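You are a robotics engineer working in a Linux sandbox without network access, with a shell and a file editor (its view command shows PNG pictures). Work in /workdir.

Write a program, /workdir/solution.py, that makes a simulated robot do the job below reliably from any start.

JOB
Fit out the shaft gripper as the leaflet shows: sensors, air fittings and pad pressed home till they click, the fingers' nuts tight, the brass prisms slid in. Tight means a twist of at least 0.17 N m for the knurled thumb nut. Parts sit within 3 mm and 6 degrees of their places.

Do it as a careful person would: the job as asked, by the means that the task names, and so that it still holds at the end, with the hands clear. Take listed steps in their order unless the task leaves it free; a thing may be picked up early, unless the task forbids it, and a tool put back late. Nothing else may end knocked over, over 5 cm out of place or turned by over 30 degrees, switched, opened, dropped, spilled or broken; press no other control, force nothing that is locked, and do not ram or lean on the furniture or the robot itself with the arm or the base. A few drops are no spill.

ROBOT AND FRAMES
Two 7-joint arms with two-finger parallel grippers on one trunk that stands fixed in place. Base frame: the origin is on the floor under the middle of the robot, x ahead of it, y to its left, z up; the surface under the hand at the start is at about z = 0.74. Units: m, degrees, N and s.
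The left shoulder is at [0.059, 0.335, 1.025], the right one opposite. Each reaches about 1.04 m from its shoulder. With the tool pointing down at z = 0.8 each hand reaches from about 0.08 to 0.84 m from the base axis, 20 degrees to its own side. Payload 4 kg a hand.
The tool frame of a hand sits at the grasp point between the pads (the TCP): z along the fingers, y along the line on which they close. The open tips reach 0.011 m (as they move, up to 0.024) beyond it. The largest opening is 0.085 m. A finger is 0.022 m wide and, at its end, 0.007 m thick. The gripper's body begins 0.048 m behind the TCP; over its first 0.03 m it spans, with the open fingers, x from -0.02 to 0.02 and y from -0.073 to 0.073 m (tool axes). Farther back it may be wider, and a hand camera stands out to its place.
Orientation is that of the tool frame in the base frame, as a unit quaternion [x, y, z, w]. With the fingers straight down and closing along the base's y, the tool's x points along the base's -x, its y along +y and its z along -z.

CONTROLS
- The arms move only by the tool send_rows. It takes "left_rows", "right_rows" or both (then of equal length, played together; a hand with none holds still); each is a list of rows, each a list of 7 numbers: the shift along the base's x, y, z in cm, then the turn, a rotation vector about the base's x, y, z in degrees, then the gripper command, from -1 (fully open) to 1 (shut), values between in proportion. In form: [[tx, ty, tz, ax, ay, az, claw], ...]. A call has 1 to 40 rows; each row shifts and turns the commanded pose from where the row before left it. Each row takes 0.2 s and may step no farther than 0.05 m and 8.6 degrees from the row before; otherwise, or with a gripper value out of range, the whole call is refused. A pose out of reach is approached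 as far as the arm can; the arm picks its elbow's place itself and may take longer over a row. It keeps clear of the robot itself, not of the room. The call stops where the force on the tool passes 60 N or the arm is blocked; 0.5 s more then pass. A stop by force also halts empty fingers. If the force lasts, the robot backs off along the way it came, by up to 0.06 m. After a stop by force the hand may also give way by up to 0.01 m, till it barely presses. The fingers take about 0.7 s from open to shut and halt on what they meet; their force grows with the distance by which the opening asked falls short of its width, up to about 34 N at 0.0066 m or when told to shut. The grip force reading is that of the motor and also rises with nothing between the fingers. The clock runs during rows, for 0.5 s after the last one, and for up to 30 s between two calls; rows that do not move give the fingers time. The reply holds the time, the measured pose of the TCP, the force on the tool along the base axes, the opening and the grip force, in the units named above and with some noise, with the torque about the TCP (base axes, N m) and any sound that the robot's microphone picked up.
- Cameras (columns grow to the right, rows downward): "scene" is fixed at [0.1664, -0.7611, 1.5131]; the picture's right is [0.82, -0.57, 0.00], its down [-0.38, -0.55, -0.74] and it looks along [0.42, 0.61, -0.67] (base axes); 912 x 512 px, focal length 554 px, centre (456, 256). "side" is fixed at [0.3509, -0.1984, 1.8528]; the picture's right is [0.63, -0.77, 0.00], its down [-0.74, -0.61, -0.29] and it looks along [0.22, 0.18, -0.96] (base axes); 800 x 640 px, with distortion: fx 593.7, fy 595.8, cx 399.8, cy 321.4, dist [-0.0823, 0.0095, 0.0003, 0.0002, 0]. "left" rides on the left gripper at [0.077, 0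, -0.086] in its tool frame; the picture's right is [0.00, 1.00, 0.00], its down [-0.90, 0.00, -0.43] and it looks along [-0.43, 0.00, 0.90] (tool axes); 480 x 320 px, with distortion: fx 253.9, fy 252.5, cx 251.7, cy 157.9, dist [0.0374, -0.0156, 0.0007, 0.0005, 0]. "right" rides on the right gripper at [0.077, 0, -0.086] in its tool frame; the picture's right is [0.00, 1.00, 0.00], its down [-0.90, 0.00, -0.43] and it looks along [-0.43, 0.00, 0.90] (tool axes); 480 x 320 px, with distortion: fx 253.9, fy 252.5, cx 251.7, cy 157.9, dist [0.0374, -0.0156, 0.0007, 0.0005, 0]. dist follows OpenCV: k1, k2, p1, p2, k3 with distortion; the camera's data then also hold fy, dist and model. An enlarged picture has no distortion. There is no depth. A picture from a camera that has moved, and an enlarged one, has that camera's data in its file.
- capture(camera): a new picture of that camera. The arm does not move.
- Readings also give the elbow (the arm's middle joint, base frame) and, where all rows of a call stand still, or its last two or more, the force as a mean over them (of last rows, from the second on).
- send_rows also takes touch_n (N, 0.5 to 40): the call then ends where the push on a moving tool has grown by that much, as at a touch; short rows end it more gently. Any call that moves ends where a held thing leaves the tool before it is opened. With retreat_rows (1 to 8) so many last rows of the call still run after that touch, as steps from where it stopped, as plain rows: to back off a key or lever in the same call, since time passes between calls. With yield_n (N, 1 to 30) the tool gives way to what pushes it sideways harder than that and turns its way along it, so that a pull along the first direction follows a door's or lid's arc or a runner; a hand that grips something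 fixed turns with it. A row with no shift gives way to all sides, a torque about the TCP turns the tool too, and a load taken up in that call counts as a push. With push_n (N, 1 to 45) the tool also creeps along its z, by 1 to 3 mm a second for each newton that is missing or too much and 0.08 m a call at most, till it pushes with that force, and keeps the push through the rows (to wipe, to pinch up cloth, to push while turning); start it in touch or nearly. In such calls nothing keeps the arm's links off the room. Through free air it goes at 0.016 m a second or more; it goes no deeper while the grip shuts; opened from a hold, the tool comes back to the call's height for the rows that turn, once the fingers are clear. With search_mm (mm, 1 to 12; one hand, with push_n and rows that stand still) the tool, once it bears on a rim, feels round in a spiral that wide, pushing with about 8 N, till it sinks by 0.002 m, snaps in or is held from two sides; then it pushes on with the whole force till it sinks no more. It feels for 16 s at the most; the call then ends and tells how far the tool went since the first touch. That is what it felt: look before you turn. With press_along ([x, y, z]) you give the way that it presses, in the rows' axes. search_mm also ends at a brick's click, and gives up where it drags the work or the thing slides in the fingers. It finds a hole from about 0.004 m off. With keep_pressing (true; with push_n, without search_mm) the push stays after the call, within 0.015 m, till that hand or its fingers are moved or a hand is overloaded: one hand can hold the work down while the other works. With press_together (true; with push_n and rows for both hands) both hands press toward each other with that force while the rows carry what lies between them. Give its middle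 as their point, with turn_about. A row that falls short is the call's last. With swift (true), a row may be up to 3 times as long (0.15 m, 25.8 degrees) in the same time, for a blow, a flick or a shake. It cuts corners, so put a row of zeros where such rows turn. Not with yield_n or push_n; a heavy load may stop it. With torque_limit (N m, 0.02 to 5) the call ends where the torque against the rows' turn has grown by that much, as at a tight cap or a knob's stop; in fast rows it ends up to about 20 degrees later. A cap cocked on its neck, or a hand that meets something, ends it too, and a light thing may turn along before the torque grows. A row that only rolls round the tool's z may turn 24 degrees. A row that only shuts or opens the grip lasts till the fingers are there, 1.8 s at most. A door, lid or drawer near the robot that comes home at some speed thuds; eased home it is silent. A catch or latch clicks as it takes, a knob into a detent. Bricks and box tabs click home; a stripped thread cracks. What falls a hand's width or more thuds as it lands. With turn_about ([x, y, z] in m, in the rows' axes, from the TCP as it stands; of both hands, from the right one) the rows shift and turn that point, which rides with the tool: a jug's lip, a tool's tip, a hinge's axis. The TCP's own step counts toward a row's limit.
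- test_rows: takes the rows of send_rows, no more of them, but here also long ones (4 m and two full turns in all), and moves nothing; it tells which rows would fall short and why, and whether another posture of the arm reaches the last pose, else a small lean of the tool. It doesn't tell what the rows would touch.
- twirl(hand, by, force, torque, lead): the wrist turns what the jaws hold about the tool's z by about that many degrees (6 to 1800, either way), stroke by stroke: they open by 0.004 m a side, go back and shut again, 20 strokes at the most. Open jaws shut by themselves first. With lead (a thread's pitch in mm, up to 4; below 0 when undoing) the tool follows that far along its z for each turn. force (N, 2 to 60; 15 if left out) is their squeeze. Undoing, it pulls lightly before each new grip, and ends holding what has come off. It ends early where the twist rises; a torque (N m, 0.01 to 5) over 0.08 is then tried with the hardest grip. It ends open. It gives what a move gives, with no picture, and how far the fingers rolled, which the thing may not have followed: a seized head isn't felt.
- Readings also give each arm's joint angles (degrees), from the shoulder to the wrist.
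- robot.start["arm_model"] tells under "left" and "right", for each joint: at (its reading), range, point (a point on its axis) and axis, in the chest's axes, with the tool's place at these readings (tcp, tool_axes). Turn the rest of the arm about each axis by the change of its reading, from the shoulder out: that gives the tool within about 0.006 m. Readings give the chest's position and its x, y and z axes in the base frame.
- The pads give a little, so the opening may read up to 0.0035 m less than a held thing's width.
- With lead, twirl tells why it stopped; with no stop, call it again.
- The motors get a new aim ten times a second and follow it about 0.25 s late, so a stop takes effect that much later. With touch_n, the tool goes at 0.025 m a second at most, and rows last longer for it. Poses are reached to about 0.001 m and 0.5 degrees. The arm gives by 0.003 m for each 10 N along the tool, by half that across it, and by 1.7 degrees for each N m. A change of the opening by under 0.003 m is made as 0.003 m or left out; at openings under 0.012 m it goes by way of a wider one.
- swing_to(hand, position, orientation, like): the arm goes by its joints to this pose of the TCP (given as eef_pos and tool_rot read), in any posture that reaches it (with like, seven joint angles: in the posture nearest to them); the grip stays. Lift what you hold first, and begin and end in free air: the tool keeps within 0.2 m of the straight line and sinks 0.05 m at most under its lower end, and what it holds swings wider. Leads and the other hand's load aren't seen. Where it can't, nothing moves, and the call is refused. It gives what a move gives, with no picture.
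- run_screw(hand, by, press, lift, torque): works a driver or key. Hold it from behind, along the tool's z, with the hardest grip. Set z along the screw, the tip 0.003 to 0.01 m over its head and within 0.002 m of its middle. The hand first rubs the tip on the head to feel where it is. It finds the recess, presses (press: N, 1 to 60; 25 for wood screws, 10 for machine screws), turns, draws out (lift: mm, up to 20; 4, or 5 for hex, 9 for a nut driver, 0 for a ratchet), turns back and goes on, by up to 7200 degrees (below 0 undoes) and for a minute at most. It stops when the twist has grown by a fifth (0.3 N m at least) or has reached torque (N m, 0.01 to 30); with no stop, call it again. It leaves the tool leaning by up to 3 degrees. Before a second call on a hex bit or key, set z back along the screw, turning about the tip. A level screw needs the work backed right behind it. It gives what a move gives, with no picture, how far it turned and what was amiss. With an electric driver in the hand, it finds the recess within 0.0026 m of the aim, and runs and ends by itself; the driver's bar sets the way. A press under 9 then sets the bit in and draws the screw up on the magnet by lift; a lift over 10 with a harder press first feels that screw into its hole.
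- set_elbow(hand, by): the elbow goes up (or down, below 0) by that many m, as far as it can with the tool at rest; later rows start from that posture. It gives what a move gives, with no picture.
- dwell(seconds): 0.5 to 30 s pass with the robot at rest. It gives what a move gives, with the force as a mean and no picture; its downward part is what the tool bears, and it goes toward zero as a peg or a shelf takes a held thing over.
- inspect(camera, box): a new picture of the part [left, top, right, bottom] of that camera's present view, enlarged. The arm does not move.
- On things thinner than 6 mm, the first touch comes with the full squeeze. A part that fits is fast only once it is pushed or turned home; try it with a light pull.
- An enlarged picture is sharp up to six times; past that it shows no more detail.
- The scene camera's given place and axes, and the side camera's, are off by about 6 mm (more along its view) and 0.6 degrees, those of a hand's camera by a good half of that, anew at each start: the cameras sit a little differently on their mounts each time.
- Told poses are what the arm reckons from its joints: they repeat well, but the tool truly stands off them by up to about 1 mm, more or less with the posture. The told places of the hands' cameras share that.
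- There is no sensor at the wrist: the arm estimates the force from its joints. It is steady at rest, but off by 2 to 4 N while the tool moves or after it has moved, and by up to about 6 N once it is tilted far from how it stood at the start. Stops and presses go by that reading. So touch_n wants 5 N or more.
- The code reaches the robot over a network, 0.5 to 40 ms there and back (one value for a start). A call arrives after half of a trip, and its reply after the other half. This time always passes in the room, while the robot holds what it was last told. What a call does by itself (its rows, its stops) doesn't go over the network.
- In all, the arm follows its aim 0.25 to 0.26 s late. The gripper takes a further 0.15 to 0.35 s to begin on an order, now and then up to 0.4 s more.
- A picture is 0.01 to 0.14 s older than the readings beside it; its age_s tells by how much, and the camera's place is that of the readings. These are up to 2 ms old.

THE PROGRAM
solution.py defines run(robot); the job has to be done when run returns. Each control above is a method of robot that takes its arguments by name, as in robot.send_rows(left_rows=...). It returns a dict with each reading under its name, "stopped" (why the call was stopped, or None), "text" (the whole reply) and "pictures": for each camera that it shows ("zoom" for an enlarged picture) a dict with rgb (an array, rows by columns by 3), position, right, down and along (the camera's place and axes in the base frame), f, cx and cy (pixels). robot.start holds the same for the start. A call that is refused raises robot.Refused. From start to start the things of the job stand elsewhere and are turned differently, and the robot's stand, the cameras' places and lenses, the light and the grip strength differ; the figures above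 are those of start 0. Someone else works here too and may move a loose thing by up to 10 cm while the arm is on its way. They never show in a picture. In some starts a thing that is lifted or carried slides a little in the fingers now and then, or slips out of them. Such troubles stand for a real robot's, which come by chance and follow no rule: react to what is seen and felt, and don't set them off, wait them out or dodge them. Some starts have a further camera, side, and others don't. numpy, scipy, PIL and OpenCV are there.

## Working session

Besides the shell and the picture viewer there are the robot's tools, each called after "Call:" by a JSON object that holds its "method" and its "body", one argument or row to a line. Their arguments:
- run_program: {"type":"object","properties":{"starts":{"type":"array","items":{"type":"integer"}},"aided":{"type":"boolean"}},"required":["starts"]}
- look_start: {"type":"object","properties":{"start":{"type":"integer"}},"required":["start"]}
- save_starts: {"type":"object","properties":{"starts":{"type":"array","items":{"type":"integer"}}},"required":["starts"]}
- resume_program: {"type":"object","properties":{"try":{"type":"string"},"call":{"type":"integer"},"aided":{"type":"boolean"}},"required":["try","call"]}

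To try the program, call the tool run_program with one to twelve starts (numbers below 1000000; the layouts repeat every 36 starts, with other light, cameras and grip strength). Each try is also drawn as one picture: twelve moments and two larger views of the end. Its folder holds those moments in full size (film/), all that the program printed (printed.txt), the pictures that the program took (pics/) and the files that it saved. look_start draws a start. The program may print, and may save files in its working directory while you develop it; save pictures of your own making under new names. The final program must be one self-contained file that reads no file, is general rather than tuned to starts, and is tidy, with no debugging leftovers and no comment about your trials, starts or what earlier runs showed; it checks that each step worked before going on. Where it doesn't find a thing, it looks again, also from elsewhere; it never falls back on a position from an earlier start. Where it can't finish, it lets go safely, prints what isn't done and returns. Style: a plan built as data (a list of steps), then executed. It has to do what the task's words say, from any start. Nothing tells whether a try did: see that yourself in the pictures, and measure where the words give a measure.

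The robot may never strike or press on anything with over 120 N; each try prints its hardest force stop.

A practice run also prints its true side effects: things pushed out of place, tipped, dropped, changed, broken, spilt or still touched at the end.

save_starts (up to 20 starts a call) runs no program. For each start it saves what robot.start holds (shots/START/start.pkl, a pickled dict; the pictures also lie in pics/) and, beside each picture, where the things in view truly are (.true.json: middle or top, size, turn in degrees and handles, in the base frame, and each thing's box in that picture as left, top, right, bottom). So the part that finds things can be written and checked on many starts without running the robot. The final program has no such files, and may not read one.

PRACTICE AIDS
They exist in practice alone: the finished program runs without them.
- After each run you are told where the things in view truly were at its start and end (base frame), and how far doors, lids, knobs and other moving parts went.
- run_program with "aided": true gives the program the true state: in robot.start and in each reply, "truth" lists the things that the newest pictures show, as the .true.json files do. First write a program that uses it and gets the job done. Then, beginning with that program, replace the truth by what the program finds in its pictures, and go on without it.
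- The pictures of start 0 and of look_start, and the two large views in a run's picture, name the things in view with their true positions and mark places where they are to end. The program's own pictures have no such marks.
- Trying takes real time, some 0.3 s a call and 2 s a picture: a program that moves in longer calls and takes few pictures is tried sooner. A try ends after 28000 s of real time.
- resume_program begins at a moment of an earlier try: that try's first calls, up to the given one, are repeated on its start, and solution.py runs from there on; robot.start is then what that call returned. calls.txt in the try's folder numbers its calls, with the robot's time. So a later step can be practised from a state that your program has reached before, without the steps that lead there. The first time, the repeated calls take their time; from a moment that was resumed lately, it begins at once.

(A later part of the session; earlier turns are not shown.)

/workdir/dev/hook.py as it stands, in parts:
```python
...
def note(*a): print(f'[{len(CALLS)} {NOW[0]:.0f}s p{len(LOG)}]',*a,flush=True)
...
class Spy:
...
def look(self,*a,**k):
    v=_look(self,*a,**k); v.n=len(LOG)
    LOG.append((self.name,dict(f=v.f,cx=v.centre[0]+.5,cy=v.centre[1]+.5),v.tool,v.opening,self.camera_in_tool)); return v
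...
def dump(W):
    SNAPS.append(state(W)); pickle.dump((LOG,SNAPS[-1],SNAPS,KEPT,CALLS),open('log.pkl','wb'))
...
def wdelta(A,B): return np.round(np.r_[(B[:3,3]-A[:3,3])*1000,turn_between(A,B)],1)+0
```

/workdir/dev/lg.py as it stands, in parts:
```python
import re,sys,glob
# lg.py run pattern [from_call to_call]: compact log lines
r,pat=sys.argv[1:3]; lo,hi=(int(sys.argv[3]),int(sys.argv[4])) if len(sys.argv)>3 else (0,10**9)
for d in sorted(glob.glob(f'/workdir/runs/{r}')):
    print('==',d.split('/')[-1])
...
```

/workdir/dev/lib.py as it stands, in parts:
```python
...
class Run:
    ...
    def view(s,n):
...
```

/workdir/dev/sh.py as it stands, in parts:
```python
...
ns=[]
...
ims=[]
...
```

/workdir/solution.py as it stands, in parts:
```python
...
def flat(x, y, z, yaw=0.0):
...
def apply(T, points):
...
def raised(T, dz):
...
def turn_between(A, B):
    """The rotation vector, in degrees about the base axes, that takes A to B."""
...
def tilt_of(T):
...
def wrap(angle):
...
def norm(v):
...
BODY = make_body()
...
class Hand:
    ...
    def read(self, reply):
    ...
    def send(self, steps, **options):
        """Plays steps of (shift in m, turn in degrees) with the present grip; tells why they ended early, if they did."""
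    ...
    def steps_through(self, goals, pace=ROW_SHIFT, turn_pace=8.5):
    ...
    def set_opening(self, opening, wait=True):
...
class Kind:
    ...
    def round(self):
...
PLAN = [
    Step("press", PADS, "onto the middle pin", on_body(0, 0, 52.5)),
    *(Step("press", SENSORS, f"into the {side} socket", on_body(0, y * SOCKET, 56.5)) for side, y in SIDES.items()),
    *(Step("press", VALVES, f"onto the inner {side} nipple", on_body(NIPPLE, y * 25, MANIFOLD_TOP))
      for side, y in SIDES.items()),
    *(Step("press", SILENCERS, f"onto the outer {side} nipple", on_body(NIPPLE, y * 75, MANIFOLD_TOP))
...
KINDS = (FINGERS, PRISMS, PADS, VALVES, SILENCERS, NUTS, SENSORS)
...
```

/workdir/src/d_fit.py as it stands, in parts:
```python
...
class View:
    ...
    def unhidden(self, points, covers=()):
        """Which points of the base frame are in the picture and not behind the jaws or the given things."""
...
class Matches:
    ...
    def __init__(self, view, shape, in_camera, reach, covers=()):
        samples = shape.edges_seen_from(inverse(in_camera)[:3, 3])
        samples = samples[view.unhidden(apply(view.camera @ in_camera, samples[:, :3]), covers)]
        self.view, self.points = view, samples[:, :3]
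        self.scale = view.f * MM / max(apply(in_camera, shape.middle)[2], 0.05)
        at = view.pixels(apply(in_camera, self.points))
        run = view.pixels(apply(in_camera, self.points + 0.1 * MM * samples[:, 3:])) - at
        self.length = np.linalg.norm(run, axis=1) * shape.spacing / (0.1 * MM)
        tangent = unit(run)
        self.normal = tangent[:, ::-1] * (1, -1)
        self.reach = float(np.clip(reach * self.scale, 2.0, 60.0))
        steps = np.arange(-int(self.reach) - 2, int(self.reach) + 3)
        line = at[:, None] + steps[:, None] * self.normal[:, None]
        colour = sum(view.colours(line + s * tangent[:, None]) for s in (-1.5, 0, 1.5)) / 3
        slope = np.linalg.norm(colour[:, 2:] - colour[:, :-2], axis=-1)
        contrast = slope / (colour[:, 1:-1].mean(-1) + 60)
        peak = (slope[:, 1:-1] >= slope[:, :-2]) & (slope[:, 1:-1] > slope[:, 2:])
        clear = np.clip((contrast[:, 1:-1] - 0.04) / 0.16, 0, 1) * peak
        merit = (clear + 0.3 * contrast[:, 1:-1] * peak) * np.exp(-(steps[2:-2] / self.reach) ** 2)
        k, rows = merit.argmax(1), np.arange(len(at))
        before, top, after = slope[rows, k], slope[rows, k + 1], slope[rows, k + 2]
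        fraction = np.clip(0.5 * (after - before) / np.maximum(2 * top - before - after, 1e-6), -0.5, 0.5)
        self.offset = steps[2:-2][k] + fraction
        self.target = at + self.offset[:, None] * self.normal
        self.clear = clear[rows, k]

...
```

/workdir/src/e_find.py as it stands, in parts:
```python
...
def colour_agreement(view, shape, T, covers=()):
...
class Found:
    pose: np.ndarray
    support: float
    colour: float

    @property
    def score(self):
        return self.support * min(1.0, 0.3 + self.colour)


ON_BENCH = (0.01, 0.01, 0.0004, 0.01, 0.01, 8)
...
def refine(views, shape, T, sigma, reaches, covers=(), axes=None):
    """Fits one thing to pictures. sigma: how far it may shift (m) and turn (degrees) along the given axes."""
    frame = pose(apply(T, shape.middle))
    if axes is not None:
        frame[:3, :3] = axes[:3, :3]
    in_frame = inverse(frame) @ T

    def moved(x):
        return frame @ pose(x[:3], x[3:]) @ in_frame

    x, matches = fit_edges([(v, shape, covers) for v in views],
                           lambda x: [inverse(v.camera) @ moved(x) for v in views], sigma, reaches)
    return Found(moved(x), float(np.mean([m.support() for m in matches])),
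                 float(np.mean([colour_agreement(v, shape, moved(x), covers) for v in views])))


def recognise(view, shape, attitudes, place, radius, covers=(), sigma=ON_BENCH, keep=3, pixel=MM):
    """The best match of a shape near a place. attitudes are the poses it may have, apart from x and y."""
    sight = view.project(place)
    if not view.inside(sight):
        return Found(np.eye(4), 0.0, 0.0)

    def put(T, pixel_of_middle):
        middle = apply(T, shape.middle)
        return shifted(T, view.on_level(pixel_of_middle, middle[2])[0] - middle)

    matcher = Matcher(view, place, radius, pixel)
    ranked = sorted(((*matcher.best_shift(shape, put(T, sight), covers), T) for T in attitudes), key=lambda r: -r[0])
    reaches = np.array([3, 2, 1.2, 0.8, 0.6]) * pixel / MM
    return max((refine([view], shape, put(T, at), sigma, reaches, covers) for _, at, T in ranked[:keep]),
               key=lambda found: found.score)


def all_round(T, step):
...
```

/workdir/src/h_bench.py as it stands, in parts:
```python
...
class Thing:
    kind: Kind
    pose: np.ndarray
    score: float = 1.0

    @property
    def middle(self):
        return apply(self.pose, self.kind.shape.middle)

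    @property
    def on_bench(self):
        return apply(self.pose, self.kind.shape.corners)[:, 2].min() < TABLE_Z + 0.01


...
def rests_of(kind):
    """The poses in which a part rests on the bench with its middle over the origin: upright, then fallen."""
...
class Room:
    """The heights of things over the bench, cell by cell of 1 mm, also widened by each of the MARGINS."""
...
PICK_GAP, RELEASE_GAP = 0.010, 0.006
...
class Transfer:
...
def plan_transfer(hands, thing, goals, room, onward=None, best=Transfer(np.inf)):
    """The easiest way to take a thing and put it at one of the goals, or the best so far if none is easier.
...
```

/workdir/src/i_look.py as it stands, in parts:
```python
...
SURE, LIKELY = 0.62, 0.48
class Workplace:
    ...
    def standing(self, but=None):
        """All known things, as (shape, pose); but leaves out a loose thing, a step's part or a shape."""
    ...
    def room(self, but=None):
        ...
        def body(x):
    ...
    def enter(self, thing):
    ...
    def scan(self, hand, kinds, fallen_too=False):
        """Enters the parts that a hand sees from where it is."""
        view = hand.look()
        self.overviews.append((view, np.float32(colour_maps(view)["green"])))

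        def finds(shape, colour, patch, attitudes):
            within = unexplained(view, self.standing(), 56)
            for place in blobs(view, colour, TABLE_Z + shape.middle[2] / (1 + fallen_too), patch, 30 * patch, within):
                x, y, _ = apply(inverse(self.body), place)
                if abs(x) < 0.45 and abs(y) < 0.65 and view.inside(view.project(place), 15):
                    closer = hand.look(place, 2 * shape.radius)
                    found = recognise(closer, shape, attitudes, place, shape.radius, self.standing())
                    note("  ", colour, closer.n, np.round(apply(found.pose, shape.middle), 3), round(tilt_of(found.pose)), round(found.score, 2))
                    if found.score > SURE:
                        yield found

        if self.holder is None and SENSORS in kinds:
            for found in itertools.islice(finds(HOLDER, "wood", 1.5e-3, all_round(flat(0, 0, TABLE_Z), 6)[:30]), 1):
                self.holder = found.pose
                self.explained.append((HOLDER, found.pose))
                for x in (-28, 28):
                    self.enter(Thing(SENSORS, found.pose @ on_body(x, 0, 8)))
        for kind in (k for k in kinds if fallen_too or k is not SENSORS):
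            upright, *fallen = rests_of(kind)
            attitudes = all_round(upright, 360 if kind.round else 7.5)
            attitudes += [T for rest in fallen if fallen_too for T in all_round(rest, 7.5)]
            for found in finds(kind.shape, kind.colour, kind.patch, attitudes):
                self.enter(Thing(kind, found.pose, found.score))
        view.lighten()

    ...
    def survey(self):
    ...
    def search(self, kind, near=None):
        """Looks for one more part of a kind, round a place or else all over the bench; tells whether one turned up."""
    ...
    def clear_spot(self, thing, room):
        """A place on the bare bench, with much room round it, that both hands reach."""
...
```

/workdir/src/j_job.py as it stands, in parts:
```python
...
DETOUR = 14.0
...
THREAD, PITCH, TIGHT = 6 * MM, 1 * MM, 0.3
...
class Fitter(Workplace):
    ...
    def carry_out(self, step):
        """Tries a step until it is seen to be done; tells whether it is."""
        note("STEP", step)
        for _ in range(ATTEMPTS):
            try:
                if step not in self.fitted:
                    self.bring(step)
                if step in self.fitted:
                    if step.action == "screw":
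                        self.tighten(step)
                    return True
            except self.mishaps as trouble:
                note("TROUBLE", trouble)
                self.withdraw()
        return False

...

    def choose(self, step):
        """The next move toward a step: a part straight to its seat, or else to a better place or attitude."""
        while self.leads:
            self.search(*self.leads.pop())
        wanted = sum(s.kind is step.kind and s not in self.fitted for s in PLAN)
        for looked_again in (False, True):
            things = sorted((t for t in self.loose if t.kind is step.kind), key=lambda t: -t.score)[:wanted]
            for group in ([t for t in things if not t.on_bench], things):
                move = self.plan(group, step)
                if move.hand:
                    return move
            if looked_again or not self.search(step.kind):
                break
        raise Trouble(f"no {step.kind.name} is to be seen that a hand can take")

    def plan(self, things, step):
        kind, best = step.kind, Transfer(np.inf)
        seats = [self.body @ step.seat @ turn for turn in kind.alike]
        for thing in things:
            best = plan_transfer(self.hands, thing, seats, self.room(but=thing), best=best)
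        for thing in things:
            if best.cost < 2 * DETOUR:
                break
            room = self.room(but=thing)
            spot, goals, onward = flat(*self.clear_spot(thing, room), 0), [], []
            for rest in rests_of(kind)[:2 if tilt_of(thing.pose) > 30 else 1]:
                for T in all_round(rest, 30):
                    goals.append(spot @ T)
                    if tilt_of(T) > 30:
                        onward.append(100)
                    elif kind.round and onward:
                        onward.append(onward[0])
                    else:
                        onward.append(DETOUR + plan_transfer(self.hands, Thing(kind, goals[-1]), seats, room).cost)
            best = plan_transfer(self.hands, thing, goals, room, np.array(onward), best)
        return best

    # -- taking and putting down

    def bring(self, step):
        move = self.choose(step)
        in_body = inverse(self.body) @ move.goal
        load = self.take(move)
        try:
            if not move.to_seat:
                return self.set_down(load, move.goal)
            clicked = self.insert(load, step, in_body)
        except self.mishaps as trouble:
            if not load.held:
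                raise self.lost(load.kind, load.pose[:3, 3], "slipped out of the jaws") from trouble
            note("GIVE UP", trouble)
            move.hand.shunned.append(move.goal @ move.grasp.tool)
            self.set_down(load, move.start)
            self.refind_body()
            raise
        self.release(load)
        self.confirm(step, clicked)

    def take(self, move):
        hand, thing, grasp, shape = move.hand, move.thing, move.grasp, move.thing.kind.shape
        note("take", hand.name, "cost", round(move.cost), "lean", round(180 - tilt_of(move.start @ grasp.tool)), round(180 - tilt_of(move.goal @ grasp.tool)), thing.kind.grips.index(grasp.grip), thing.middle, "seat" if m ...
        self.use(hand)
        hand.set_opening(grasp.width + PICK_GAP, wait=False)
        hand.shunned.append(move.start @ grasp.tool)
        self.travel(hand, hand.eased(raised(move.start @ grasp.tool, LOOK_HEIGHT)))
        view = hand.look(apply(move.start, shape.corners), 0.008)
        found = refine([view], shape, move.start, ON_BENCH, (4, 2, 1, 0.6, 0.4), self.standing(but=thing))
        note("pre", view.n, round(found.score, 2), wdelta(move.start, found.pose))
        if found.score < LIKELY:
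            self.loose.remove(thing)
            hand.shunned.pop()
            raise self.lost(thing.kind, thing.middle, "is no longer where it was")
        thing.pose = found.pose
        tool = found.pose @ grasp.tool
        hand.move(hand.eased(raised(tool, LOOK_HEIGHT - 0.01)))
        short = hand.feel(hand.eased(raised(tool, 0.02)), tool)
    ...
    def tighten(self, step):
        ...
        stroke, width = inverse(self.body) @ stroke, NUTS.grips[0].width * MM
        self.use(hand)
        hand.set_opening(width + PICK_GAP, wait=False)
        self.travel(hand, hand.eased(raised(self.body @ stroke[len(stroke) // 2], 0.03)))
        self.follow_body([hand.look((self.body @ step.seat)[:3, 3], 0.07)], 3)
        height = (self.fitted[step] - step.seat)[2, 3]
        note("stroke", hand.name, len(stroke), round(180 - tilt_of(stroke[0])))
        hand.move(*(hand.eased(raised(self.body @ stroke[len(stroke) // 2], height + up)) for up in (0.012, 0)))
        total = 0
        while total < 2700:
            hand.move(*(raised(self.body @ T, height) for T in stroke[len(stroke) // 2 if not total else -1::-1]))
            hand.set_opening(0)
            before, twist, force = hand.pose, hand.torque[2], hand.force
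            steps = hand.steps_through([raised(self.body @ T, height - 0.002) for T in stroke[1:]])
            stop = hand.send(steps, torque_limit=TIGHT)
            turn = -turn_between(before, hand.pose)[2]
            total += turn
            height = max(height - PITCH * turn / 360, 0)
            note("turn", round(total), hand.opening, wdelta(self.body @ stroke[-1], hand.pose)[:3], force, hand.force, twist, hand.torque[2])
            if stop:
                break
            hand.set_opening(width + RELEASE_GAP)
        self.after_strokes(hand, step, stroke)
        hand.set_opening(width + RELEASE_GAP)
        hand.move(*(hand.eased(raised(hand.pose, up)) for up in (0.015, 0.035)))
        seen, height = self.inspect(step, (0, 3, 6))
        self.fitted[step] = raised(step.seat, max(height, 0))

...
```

View /workdir/v/a.png

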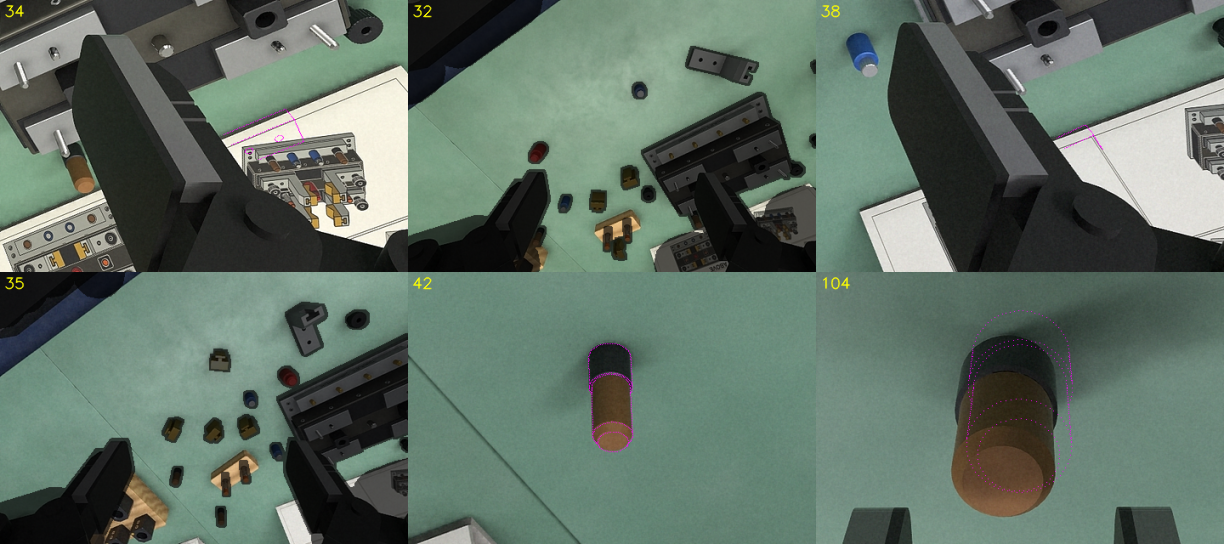

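```bash
cd /workdir && python - <<'E'
def sub(p,a,b):
    s=open(p).read(); assert s.count(a)==1,(p,a,s.count(a)); open(p,'w').write(s.replace(a,b))
sub('src/d_fit.py','''        samples = samples[view.unhidden(apply(view.camera @ in_camera, samples[:, :3]), covers)]
''','''        in_sight = view.unhidden(apply(view.camera @ in_camera, samples[:, :3]), covers)
        samples, self.in_sight = samples[in_sight], in_sight.sum() / max(len(in_sight), 1)
''')
sub('src/e_find.py','''    support: float
    colour: float
''','''    support: float      # the share of its visible edges that the pictures bear out
    colour: float       # the share of its visible surface that has the right colour
    in_sight: float     # the share of its edges that nothing hides
''')
sub('src/e_find.py','''                 float(np.mean([colour_agreement(v, shape, moved(x), covers) for v in views])))''','''                 float(np.mean([colour_agreement(v, shape, moved(x), covers) for v in views])),
                 float(np.mean([m.in_sight for m in matches])))''')
sub('src/e_find.py',"Found(np.eye(4), 0.0, 0.0)","Found(np.eye(4), 0.0, 0.0, 0.0)")
sub('src/h_bench.py','''    score: float = 1.0
''','''    score: float = 1.0
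    seen_from: float = 0.0      # the camera's distance when the pose was measured
''')
sub('src/i_look.py',"if found.score > SURE:\n                        yield","if found.score > SURE and found.in_sight > 0.6:\n                        yield")
sub('src/i_look.py',"self.enter(Thing(kind, found.pose, found.score))","self.enter(Thing(kind, found.pose, found.score, norm((found.pose - view.camera)[:3, 3])))")
sub('src/i_look.py','''
        def finds(shape''','''        for thing in self.loose:
            distance = norm((thing.pose - view.camera)[:3, 3])
            if distance < 0.9 * thing.seen_from:
                found = refine([view], thing.kind.shape, thing.pose, ON_BENCH, (6, 4, 3, 2), self.standing(but=thing))
                if found.score > SURE and found.in_sight > 0.9:
                    note("   better", thing.kind.name, round(found.score, 2), wdelta(thing.pose, found.pose)[[0, 1, 5]])
                    thing.pose, thing.seen_from = found.pose, distance

        def finds(shape''')
p='src/j_job.py'; s=open(p).read()
a,b=s.index("    def choose(self"),s.index("    # -- taking and putting down")
s=s[:a]+'''    def choose(self, step):
        """The next move toward a step: a part straight to its seat, or else to a better place or attitude."""
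        while self.leads:
            self.search(*self.leads.pop())
        wanted = sum(s.kind is step.kind and s not in self.fitted for s in PLAN)
        while True:
            things = sorted((t for t in self.loose if t.kind is step.kind), key=lambda t: -t.score)[:wanted]
            seats = [self.body @ step.seat @ turn for turn in step.kind.alike]
            for group in ([t for t in things if not t.on_bench], things):
                move = Transfer(np.inf)
                for thing in group:
                    move = plan_transfer(self.hands, thing, seats, self.room(but=thing), best=move)
                for thing in group if move.cost > 2 * DETOUR else ():
                    move = self.plan_aside(thing, self.room(but=thing), seats, move)
                if move.hand:
                    return self.make_way(step, move.thing) or move
            if len(self.loose) > len(PLAN) + 4 or not self.search(step.kind):
                return None

    def plan_aside(self, thing, room, seats=None, best=Transfer(np.inf)):
        """The easiest way to stand a thing on a clear spot, turned to suit the seats, or at least to lay it there."""
        kind, spot = thing.kind, flat(*self.clear_spot(thing, room), 0)
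        upright, lying = ([spot @ T for T in all_round(rest, 30)] for rest in rests_of(kind)[:2])
        onward = np.full(len(upright), DETOUR)
        if seats:
            onward += [plan_transfer(self.hands, Thing(kind, T), seats, room).cost for T in upright[:1 if kind.round else None]]
        if tilt_of(thing.pose) > 30:
            return plan_transfer(self.hands, thing, upright + lying, room, np.r_[onward, onward + 60], best)
        return plan_transfer(self.hands, thing, upright, room, onward, best)

    def make_way(self, step, chosen):
        """A move that gets a loose part away from the body if the step's part would shut it in."""
        near = [t for t in self.loose if t is not chosen and norm(t.middle - (self.body @ step.seat)[:3, 3]) < 0.2]
        fixed = [(BODY, self.body)] + [(s.kind.shape, self.body @ s.seat) for s in (*self.fitted, step)]
        before, after = Room(self.foreign, fixed[:-1]), Room(self.foreign, fixed)
        for thing in near:
            if self.plan_aside(thing, after).cost > self.plan_aside(thing, before).cost + 20:
                move = self.plan_aside(thing, self.room(but=thing))
                if move.hand:
                    note("MAKE WAY", thing.kind.name)
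                    return move
        return None

'''+s[b:]
s=s.replace('''                if step not in self.fitted:
                    self.bring(step)
''','''                if step not in self.fitted:
                    move = self.choose(step)
                    if not move:
                        break
                    self.bring(move, step)
''').replace('''    def bring(self, step):
        move = self.choose(step)
''','''    def bring(self, move, step):
''').replace('''        view = hand.look(apply(move.start, shape.corners), 0.008)
        found = refine([view], shape, move.start, ON_BENCH, (4, 2, 1, 0.6, 0.4), self.standing(but=thing))
''','''        view, covers = hand.look(apply(move.start, shape.corners), 0.01), self.standing(but=thing)
        found = max((refine([view], shape, T, ON_BENCH, (3, 2, 1, 0.6, 0.4), covers)
                     for T in (move.start, recognise(view, shape, [move.start], thing.middle, 0.008, covers).pose)),
                    key=lambda f: f.score)
''')
a,b=s.index("        total = 0\n"),s.index("        self.after_strokes")
s=s[:a]+'''        total = 0
        while total < 2400:
            hand.move(*(raised(self.body @ T, height) for T in stroke[len(stroke) // 2 if not total else -1::-1]))
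            hand.set_opening(0)
            before, twist, force = hand.pose, hand.torque[2], hand.force
            steps = hand.steps_through([raised(self.body @ T, height - 0.002) for T in stroke[1:]])
            if total > 2100: break
            stop = hand.send(steps)
            turn = -turn_between(before, hand.pose)[2]
            total += turn
            height = max(height - PITCH * turn / 360, 0)
            hand.set_opening(width + RELEASE_GAP)
        note("total", total)
'''+s[b:]
open(p,'w').write(s)
E
cat > dev/t7.py <<'E'
def after_strokes(self,hand,step,stroke):
    c=(self.body@step.seat)[:3,3]
    def yaw():
        hand.look(c,.05); return min([x for x in CALLS[-1][2]['truth'] if 'nut' in x['name']],key=lambda x:norm(x['centre']-c))['yaw']
    y0=yaw(); note('EXP grip',CALLS[-2][2][hand.name+'_gripper_force'])
    for lim,pace in ((.15,1),(.2,1),(.25,1),(.3,1),(.3,1),(.35,1),(.4,1),(.5,1),(.4,3),(.5,3),(.6,3),(.5,8.5),(.7,8.5)):
        hand.set_opening(.031); hand.move(self.body@stroke[0]); hand.set_opening(0)
        b=hand.pose; t=hand.torque[2]
        stop=hand.send(hand.steps_through(list(self.body@stroke[1:3]),turn_pace=pace),torque_limit=lim); t1=hand.torque[2]
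        note('EXP',lim,pace,'stop' if stop else '-',round(-turn_between(b,hand.pose)[2]),round(wrap(y0-yaw())),t,t1)
Fitter.after_strokes=after_strokes
def run(robot):
    W=Fitter(Spy(robot))
    try:
        W.survey(); dump(W)
        note('FOUND',[(k.name,sum(t.kind is k for t in W.loose)) for k in KINDS])
        for i in (9,13):
            ok=W.carry_out(PLAN[i]); dump(W)
            if not ok: note('FAILED',i); break
    except Exception: traceback.print_exc(file=sys.stdout)
    dump(W); print(' '*3000)
E
cat src/[a-y]_*.py dev/hook.py dev/t7.py > solution.py; python -c "import solution"
```

```text
(no output)
```

Call:
{"method": "run_program", "body": {
  "starts": [9,7,13,14,15],
  "aided": true
}}

```text
start 9: the program ran to its end; ended at 449 s after 286 calls; force stops 0; side effects: none; picture: runs/015_start9/film.png
truly, at the start (base frame, m): gripper finger middle [0.707, 0.363, 0.776], turned -147.0 degrees; prism insert middle [0.725, -0.039, 0.758], turned 11.0 degrees; gripper finger middle [0.453, 0.34, 0.776], turned -133.0 degrees; prism insert middle [0.589, -0.305, 0.758], turned 146.0 degrees; gripper finger middle [0.428, 0.034, 0.776], turned 48.0 degrees; prism insert middle [0.563, -0.208, 0.758], turned -5.0 degrees; gripper finger middle [0.529, 0.233, 0.776], turned -77.0 degrees; prism insert middle [0.755, -0.345, 0.758], turned 76.0 degrees; knurled thumb nut middle [0.63, -0.194, 0.752], turned 143.0 degrees; knurled thumb nut middle [0.761, 0.191, 0.752], turned 157.0 degrees; knurled thumb nut middle [0.727, 0.112, 0.752], turned -123.0 degrees; knurled thumb nut middle [0.685, 0.172, 0.752], turned -66.0 degrees; proximity sensor middle [0.688, -0.283, 0.775], turned -89.0 degrees; throttle valve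 middle [0.407, -0.099, 0.758], turned -119.0 degrees; air silencer middle [0.755, -0.128, 0.76], turned -136.0 degrees; proximity sensor middle [0.688, -0.339, 0.775], turned -89.0 degrees
truly, at the end (base frame, m): gripper finger middle [0.707, 0.363, 0.776], turned -147.0 degrees; prism insert middle [0.725, -0.039, 0.758], turned 11.0 degrees; gripper finger middle [0.453, 0.34, 0.776], turned -133.0 degrees; prism insert middle [0.589, -0.305, 0.758], turned 146.0 degrees; gripper finger middle [0.428, 0.034, 0.776], turned 48.0 degrees; prism insert middle [0.563, -0.208, 0.758], turned -5.0 degrees; gripper finger middle [0.595, 0.041, 0.836], turned -90.0 degrees; prism insert middle [0.755, -0.345, 0.758], turned 76.0 degrees; knurled thumb nut middle [0.63, -0.194, 0.752], turned 143.0 degrees; knurled thumb nut middle [0.761, 0.191, 0.752], turned 157.0 degrees; knurled thumb nut middle [0.727, 0.112, 0.752], turned -123.0 degrees; knurled thumb nut middle [0.595, 0.063, 0.824], turned -131.0 degrees; proximity sensor middle [0.688, -0.283, 0.775], turned -89.0 degrees; throttle valve middle [0.407, -0.099, 0.758], turned -119.0 degrees; air silencer middle [0.755, -0.128, 0.76], turned -136.0 degrees; proximity sensor middle [0.688, -0.339, 0.775], turned -89.0 degrees

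start 7: the program ran to its end; ended at 142 s after 86 calls; force stops 0; side effects: none; picture: runs/015_start7/film.png
truly, at the start (base frame, m): gripper finger middle [0.522, 0.031, 0.776], turned 85.0 degrees; prism insert middle [0.779, -0.104, 0.758], turned 78.0 degrees; gripper finger middle [0.673, 0.369, 0.776], turned 6.0 degrees; prism insert middle [0.67, -0.183, 0.758], turned 148.0 degrees; gripper finger middle [0.859, 0.327, 0.776], turned 14.0 degrees; prism insert middle [0.527, -0.394, 0.758], turned -145.0 degrees; gripper finger middle [0.537, 0.201, 0.776], turned 34.0 degrees; prism insert middle [0.887, -0.295, 0.758], turned -167.0 degrees; knurled thumb nut middle [0.575, 0.387, 0.752], turned 22.0 degrees; knurled thumb nut middle [0.609, 0.227, 0.752], turned -104.0 degrees; knurled thumb nut middle [0.601, 0.472, 0.752], turned -98.0 degrees; knurled thumb nut middle [0.436, 0.412, 0.752], turned -168.0 degrees; proximity sensor middle [0.747, -0.226, 0.775], turned -59.0 degrees; throttle valve middle [0.514, -0.329, 0.758], turned -34.0 degrees; air silencer middle [0.665, -0.396, 0.76], turned -3.0 degrees; proximity sensor middle [0.776, -0.274, 0.775], turned -59.0 degrees
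truly, at the end (base frame, m): gripper finger middle [0.522, 0.031, 0.776], turned 85.0 degrees; prism insert middle [0.779, -0.104, 0.758], turned 78.0 degrees; gripper finger middle [0.673, 0.369, 0.776], turned 6.0 degrees; prism insert middle [0.67, -0.183, 0.758], turned 148.0 degrees; gripper finger middle [0.859, 0.327, 0.776], turned 14.0 degrees; prism insert middle [0.527, -0.394, 0.758], turned -145.0 degrees; gripper finger middle [0.537, 0.201, 0.776], turned 34.0 degrees; prism insert middle [0.887, -0.295, 0.758], turned -167.0 degrees; knurled thumb nut middle [0.575, 0.387, 0.752], turned 22.0 degrees; knurled thumb nut middle [0.609, 0.227, 0.752], turned -104.0 degrees; knurled thumb nut middle [0.601, 0.472, 0.752], turned -98.0 degrees; knurled thumb nut middle [0.436, 0.412, 0.752], turned -168.0 degrees; proximity sensor middle [0.747, -0.226, 0.775], turned -59.0 degrees; throttle valve middle [0.514, -0.329, 0.758], turned -34.0 degrees; air silencer middle [0.665, -0.396, 0.76], turned -3.0 degrees; proximity sensor middle [0.776, -0.274, 0.775], turned -59.0 degrees

start 13: the program ran to its end; ended at 123 s after 50 calls; force stops 0; side effects: none; picture: runs/015_start13/film.png
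truly, at the start (base frame, m): gripper finger middle [0.627, 0.187, 0.776], turned 168.0 degrees; prism insert middle [0.484, -0.242, 0.758], turned -90.0 degrees; gripper finger middle [0.462, 0.359, 0.776], turned -79.0 degrees; prism insert middle [0.498, 0.117, 0.758], turned 179.0 degrees; gripper finger middle [0.705, 0.262, 0.776], turned -97.0 degrees; prism insert middle [0.597, -0.153, 0.758], turned -97.0 degrees; gripper finger middle [0.517, 0.269, 0.776], turned -15.0 degrees; prism insert middle [0.636, -0.198, 0.758], turned -109.0 degrees; knurled thumb nut middle [0.809, 0.243, 0.752], turned -46.0 degrees; knurled thumb nut middle [0.779, 0.429, 0.752], turned -68.0 degrees; knurled thumb nut middle [0.619, 0.436, 0.752], turned 143.0 degrees; knurled thumb nut middle [0.939, 0.239, 0.752], turned 151.0 degrees; proximity sensor middle [0.767, -0.217, 0.775], turned -72.0 degrees; throttle valve middle [0.492, -0.031, 0.758], turned -139.0 degrees; air silencer middle [0.54, -0.026, 0.76], turned -19.0 degrees; proximity sensor middle [0.784, -0.27, 0.775], turned -72.0 degrees
truly, at the end (base frame, m): gripper finger middle [0.627, 0.187, 0.776], turned 168.0 degrees; prism insert middle [0.484, -0.242, 0.758], turned -90.0 degrees; gripper finger middle [0.462, 0.359, 0.776], turned -79.0 degrees; prism insert middle [0.498, 0.117, 0.758], turned 179.0 degrees; gripper finger middle [0.705, 0.262, 0.776], turned -97.0 degrees; prism insert middle [0.597, -0.153, 0.758], turned -97.0 degrees; gripper finger middle [0.517, 0.269, 0.776], turned -15.0 degrees; prism insert middle [0.636, -0.198, 0.758], turned -109.0 degrees; knurled thumb nut middle [0.809, 0.243, 0.752], turned -46.0 degrees; knurled thumb nut middle [0.779, 0.429, 0.752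], turned -68.0 degrees; knurled thumb nut middle [0.619, 0.436, 0.752], turned 143.0 degrees; knurled thumb nut middle [0.939, 0.239, 0.752], turned 151.0 degrees; proximity sensor middle [0.767, -0.217, 0.775], turned -72.0 degrees; throttle valve middle [0.492, -0.031, 0.758], turned -139.0 degrees; air silencer middle [0.54, -0.026, 0.76], turned -19.0 degrees; proximity sensor middle [0.784, -0.27, 0.775], turned -72.0 degrees

start 14: the program ran to its end; ended at 470 s after 289 calls; force stops 0; side effects: none; picture: runs/015_start14/film.png
truly, at the start (base frame, m): gripper finger middle [0.49, 0.321, 0.776], turned -20.0 degrees; prism insert middle [0.77, -0.375, 0.758], turned 123.0 degrees; gripper finger middle [0.601, 0.358, 0.776], turned -92.0 degrees; prism insert middle [0.808, -0.304, 0.758], turned 10.0 degrees; gripper finger middle [0.522, 0.098, 0.776], turned 164.0 degrees; prism insert middle [0.614, -0.478, 0.758], turned 80.0 degrees; gripper finger middle [0.814, 0.3, 0.776], turned -80.0 degrees; prism insert middle [0.55, -0.314, 0.758], turned 89.0 degrees; knurled thumb nut middle [0.702, 0.226, 0.752], turned -36.0 degrees; knurled thumb nut middle [0.69, 0.316, 0.752], turned 166.0 degrees; knurled thumb nut middle [0.436, 0.18, 0.752], turned -95.0 degrees; knurled thumb nut middle [0.856, 0.415, 0.752], turned -16.0 degrees; proximity sensor middle [0.673, -0.243, 0.775], turned -85.0 degrees; throttle valve middle [0.435, -0.356, 0.758], turned 102.0 degrees; air silencer middle [0.799, -0.029, 0.76], turned 156.0 degrees; proximity sensor middle [0.678, -0.298, 0.775], turned -85.0 degrees
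truly, at the end (base frame, m): gripper finger middle [0.49, 0.321, 0.776], turned -20.0 degrees; prism insert middle [0.77, -0.375, 0.758], turned 123.0 degrees; gripper finger middle [0.645, 0.041, 0.836], turned -90.0 degrees; prism insert middle [0.808, -0.304, 0.758], turned 10.0 degrees; gripper finger middle [0.522, 0.098, 0.776], turned 164.0 degrees; prism insert middle [0.614, -0.478, 0.758], turned 80.0 degrees; gripper finger middle [0.814, 0.3, 0.776], turned -80.0 degrees; prism insert middle [0.55, -0.314, 0.758], turned 89.0 degrees; knurled thumb nut middle [0.702, 0.226, 0.752], turned -36.0 degrees; knurled thumb nut middle [0.645, 0.063, 0.824], turned 45.0 degrees; knurled thumb nut middle [0.436, 0.18, 0.752], turned -95.0 degrees; knurled thumb nut middle [0.856, 0.415, 0.752], turned -16.0 degrees; proximity sensor middle [0.673, -0.243, 0.775], turned -85.0 degrees; throttle valve middle [0.435, -0.356, 0.758], turned 102.0 degrees; air silencer middle [0.799, -0.029, 0.76], turned 156.0 degrees; proximity sensor middle [0.678, -0.298, 0.775], turned -85.0 degrees

start 15: the program ran to its end; ended at 470 s after 290 calls; force stops 0; side effects: none; picture: runs/015_start15/film.png
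truly, at the start (base frame, m): gripper finger middle [0.391, 0.212, 0.776], turned 46.0 degrees; prism insert middle [0.572, 0.252, 0.758], turned -129.0 degrees; gripper finger middle [0.681, 0.507, 0.776], turned -53.0 degrees; prism insert middle [0.59, -0.112, 0.758], turned 171.0 degrees; gripper finger middle [0.67, 0.268, 0.776], turned -169.0 degrees; prism insert middle [0.686, -0.279, 0.758], turned 152.0 degrees; gripper finger middle [0.478, 0.354, 0.776], turned -40.0 degrees; prism insert middle [0.355, -0.196, 0.758], turned 43.0 degrees; knurled thumb nut middle [0.513, 0.449, 0.752], turned 19.0 degrees; knurled thumb nut middle [0.855, 0.46, 0.752], turned -11.0 degrees; knurled thumb nut middle [0.68, 0.344, 0.752], turned -51.0 degrees; knurled thumb nut middle [0.383, 0.12, 0.752], turned -149.0 degrees; proximity sensor middle [0.717, -0.149, 0.775], turned -110.0 degrees; throttle valve middle [0.724, 0.123, 0.758], turned 113.0 degrees; air silencer middle [0.529, -0.221, 0.76], turned 5.0 degrees; proximity sensor middle [0.697, -0.202, 0.775], turned -110.0 degrees
truly, at the end (base frame, m): gripper finger middle [0.391, 0.212, 0.776], turned 46.0 degrees; prism insert middle [0.572, 0.252, 0.758], turned -129.0 degrees; gripper finger middle [0.595, 0.141, 0.836], turned -90.0 degrees; prism insert middle [0.59, -0.112, 0.758], turned 171.0 degrees; gripper finger middle [0.67, 0.268, 0.776], turned -169.0 degrees; prism insert middle [0.686, -0.279, 0.758], turned 152.0 degrees; gripper finger middle [0.478, 0.354, 0.776], turned -40.0 degrees; prism insert middle [0.355, -0.196, 0.758], turned 43.0 degrees; knurled thumb nut middle [0.595, 0.163, 0.824], turned -121.0 degrees; knurled thumb nut middle [0.855, 0.46, 0.752], turned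 -11.0 degrees; knurled thumb nut middle [0.621, 0.406, 0.752], turned -56.0 degrees; knurled thumb nut middle [0.383, 0.12, 0.752], turned -149.0 degrees; proximity sensor middle [0.717, -0.149, 0.775], turned -110.0 degrees; throttle valve middle [0.724, 0.123, 0.758], turned 113.0 degrees; air silencer middle [0.529, -0.221, 0.76], turned 5.0 degrees; proximity sensor middle [0.697, -0.202, 0.775], turned -110.0 degrees
```

```bash
cd /workdir; python dev/lg.py '015*' 'TROUBLE|FAILED|FOUND|GIVE|thud|crack|MAKE' | sed "s/[(']//g"; for d in runs/015*; do echo $d; grep -h "EXP\|total" $d/printed.txt | sed 's/.*\] //; s/EXP //' | tr '\n' '|'; echo; done
```

```text
== 015_start13
Traceback most recent call last):
 File "solution.py", line 1833, in run
 W.survey); dumpW)
 ~~~~~~~~^^
 File "solution.py", line 1397, in survey
 self.find_body)
 ~~~~~~~~~~~~~~^^
 File "solution.py", line 1287, in find_body
 raise Trouble"the grippers body was not found")
<run_path>.Trouble: the grippers body was not found
== 015_start14
81 FOUND [finger, 4), prism, 4), pad, 1), throttle valve, 2), silencer, 2), thumb nut, 4), sensor, 2)]
== 015_start15
78 FOUND [finger, 4), prism, 4), pad, 1), throttle valve, 2), silencer, 2), thumb nut, 4), sensor, 2)]
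101 TROUBLE the jaws did not close on the thumb nut
== 015_start7
Traceback most recent call last):
 File "solution.py", line 1833, in run
 W.survey); dumpW)
 ~~~~~~~~^^
 File "solution.py", line 1400, in survey
 self.calibratehand)
 ~~~~~~~~~~~~~~^^^^^^
 File "solution.py", line 1319, in calibrate
 raise Troublef"the {hand.name} camera could not be set against the jaws and the body")
<run_path>.Trouble: the right camera could not be set against the jaws and the body
== 015_start9
79 FOUND [finger, 4), prism, 4), pad, 1), throttle valve, 2), silencer, 2), thumb nut, 4), sensor, 2)]
runs/015_start13

runs/015_start14
total 2158.19796651298|grip 28.8|0.15 1 stop 17 17 0.0 0.07|0.2 1 stop 1 18 -0.02 -0.07|0.25 1 stop 2 19 0.13 0.07|0.3 1 stop 6 25 0.02 -0.01|0.3 1 stop 4 25 0.0 0.02|0.35 1 - 30 28 0.04 0.36|0.4 1 - 30 30 -0.09 0.26|0.5 1 - 29 32 -0.06 0.3|0.4 3 - 29 33 0.26 0.07|0.5 3 stop 14 33 -0.04 0.07|0.6 3 - 29 34 -0.05 0.09|0.5 8.5 - 30 34 -0.01 0.24|0.7 8.5 - 30 35 -0.02 0.09|
runs/015_start15
total 2162.260691755112|grip 42.0|0.15 1 stop 2 2 -0.05 -0.02|0.2 1 stop 12 14 0.13 0.16|0.25 1 stop 3 17 -0.03 -0.15|0.3 1 - 29 28 0.17 0.27|0.3 1 stop 1 28 -0.17 0.04|0.35 1 stop 17 29 0.02 0.33|0.4 1 stop 1 29 0.01 0.02|0.5 1 - 30 31 0.07 0.21|0.4 3 - 29 32 -0.08 0.22|0.5 3 - 30 33 0.16 0.23|0.6 3 stop 25 34 -0.08 -0.01|0.5 8.5 - 30 34 0.19 0.42|0.7 8.5 - 29 35 0.08 0.22|
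runs/015_start7

runs/015_start9
total 2159.7074443131514|grip 43.9|0.15 1 stop 2 2 0.01 0.0|0.2 1 stop 13 15 -0.03 -0.05|0.25 1 stop 1 16 -0.01 -0.13|0.3 1 stop 21 21 0.06 -0.01|0.3 1 stop 1 22 -0.06 -0.11|0.35 1 stop 5 26 -0.01 -0.11|0.4 1 stop 4 27 0.06 0.01|0.5 1 - 30 30 0.01 0.29|0.4 3 stop 4 30 -0.07 -0.14|0.5 3 - 30 31 0.03 0.25|0.6 3 - 30 32 -0.12 0.2|0.5 8.5 stop 9 32 -0.13 -0.16|0.7 8.5 - 30 33 -0.03 0.07|
```

```bash
cd /workdir && python dev/lg.py '01[45]*' 'CAL|spot' 0 90 | grep -v == | tr '\n' '|' | cut -c1-2600; echo; python dev/lg.py 015_start15 'take|pre|black|TROU' 96 112; rm -f v/a.png; cd dev; python sh.py 015_start13 0 1 2 015_start7 $(python - <<'E'
import pickle
n=len(pickle.load(open('/workdir/runs/015_start7/log.pkl','rb'))[0]); print(n-4,n-3,n-2)
E
)
```

```text
5 spot 0 .75 .77|14 CAL left [-.35 -1.02 -1 .01 -.12 .34 -1.62 -2.7 .07 .06 .04 -.49] [.81, .76, .76, .78, .79, .8]|53 CAL right [3.86 2.43 -6.97 -.28 .03 .24 -.23 -.66 -.16 .03 -.08 -.1] [.75, .77, .73, .76, .72, .83]|5 spot 0 .74 .8|14 CAL left [-3.43 -2.14 1.75 -.03 -.02 .21 -1.33 -4.56 .21 .05 .03 -.02] [.83, .81, .79, .78, .8, .84]|53 CAL right [1.93 .7 3.09 -.5 -.03 .21 .25 .15 -.47 -.04 -.04 -.13] [.69, .8, .77, .8, .78, .83]|5 spot 0 .52 .31|6 spot 1 .25 .09|9 spot 2 .4 .29|12 spot 3 .37 .32|15 spot 4 .8 .75|23 CAL left [1.65 .4 1.34 .05 -.1 .14 -.42 1.06 -.68 .02 .06 -.25] [.78, .79, .76, .78, .71, .81]|58 CAL right [4.45 .97 .57 -.2 -.06 .35 .84 -.26 .37 .02 -.06 .03] [.79, .82, .76, .79, .68, .82]|5 spot 0 .6 .78|6 spot 1 .69 .8|9 spot 2 .62 .79|17 CAL left [-.82 3.13 -4.51 .05 .24 -.26 .6 1.95 -.25 .02 -0 .22] [.78, .8, .75, .76, .79, .83]|51 CAL right [-.06 -1.71 -2.93 -.22 -.28 -.18 -.04 .11 .32 -.01 .01 .03] [.66, .81, .79, .81, .78, .8]|5 spot 0 .67 .77|6 spot 1 .47 .76|9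 spot 2 .49 .32|12 spot 3 .53 .29|15 spot 4 .49 .76|18 spot 5 .56 .78|21 spot 6 .09 .02|24 spot 7 .2 .07|27 spot 8 .08 .03|29 spot 9 .14 .05|31 spot 10 .21 .12|33 spot 11 .29 .22|35 spot 12 .72 .73|38 spot 13 .6 .77|41 spot 14 .4 .8|44 spot 15 .3 .85|47 spot 16 .36 .14|50 spot 17 .29 .13|5 spot 0 .56 .74|6 spot 1 .62 .77|9 spot 2 .57 .76|17 CAL left [.45 .7 -6.8 .09 .07 -.35 -.97 .47 -.95 .04 .02 .42] [.79, .75, .75, .73, .74, .78]|51 CAL right [2.15 -1.29 3.11 -.41 -.08 .31 1.35 -.22 .51 -.03 -.02 .01] [.67, .83, .76, .79, .76, .79]|5 spot 0 .75 .79|14 CAL left [2.34 .1 1.06 .22 -.08 -.22 -1.39 1.74 -.72 .01 .05 .33] [.8, .83, .76, .78, .79, .81]|53 CAL right [-.13 .86 2.33 .1 -.13 .11 .85 .06 .23 -0 -.02 -.02] [.62, .78, .73, .79, .76, .8]|5 spot 0 .68 .76|6 spot 1 .52 .78|9 spot 2 .5 .3|12 spot 3 .49 .26|15 spot 4 .7 .75|18 spot 5 .61 .8|21 spot 6 .13 .04|24 spot 7 .23 .1|27 spot 8 .09 .02|29 spot 9 .21 .09|31 spot 10 .22 .1|33 spot 11 .23 .19|35 spot 12 .76 .7|38 spot 13 .51 .8|41 spot 14 .58 .79|49 CAL left [-1.29 -4.13 1.43 -.08 -.06 -.04 3.17 .94 -.56 .03 .02 -.07] [.82, .8, .76, .79, .75, .79]|86 CAL right [-2.59 -.23 -3.87 -.13 1.55 .63 .08 -.82 .18 -.01 -.22 -.38] [.18, .3, .1, .27, .71, .73]|5 spot 0 .62 .79|6 spot 1 .68 .81|9 spot 2 .62 .79|17 CAL left [-.92 3.15 -4.54 .07 .29 -.26 1.16 1.59 -.34 -0 .03 .25] [.79, .8, .75, .76, .79, .82]|50 CAL right [-.15 -1.72 -2.92 -.23 -.23 -.17 .1 .18 .39 -.04 -0 .04] [.67, .8, .81, .8, .78, .81]|

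== 015_start15
97 pre 62 .69 [.5 -.2 -.5 0 0 0]
101 TROUBLE the jaws did not close on the thumb nut
102 take left cost 2 lean 0 0 0 [.513 .448 .752] seat
104 pre 63 .66 [-.2 .5 -.5 0 0 0]
```

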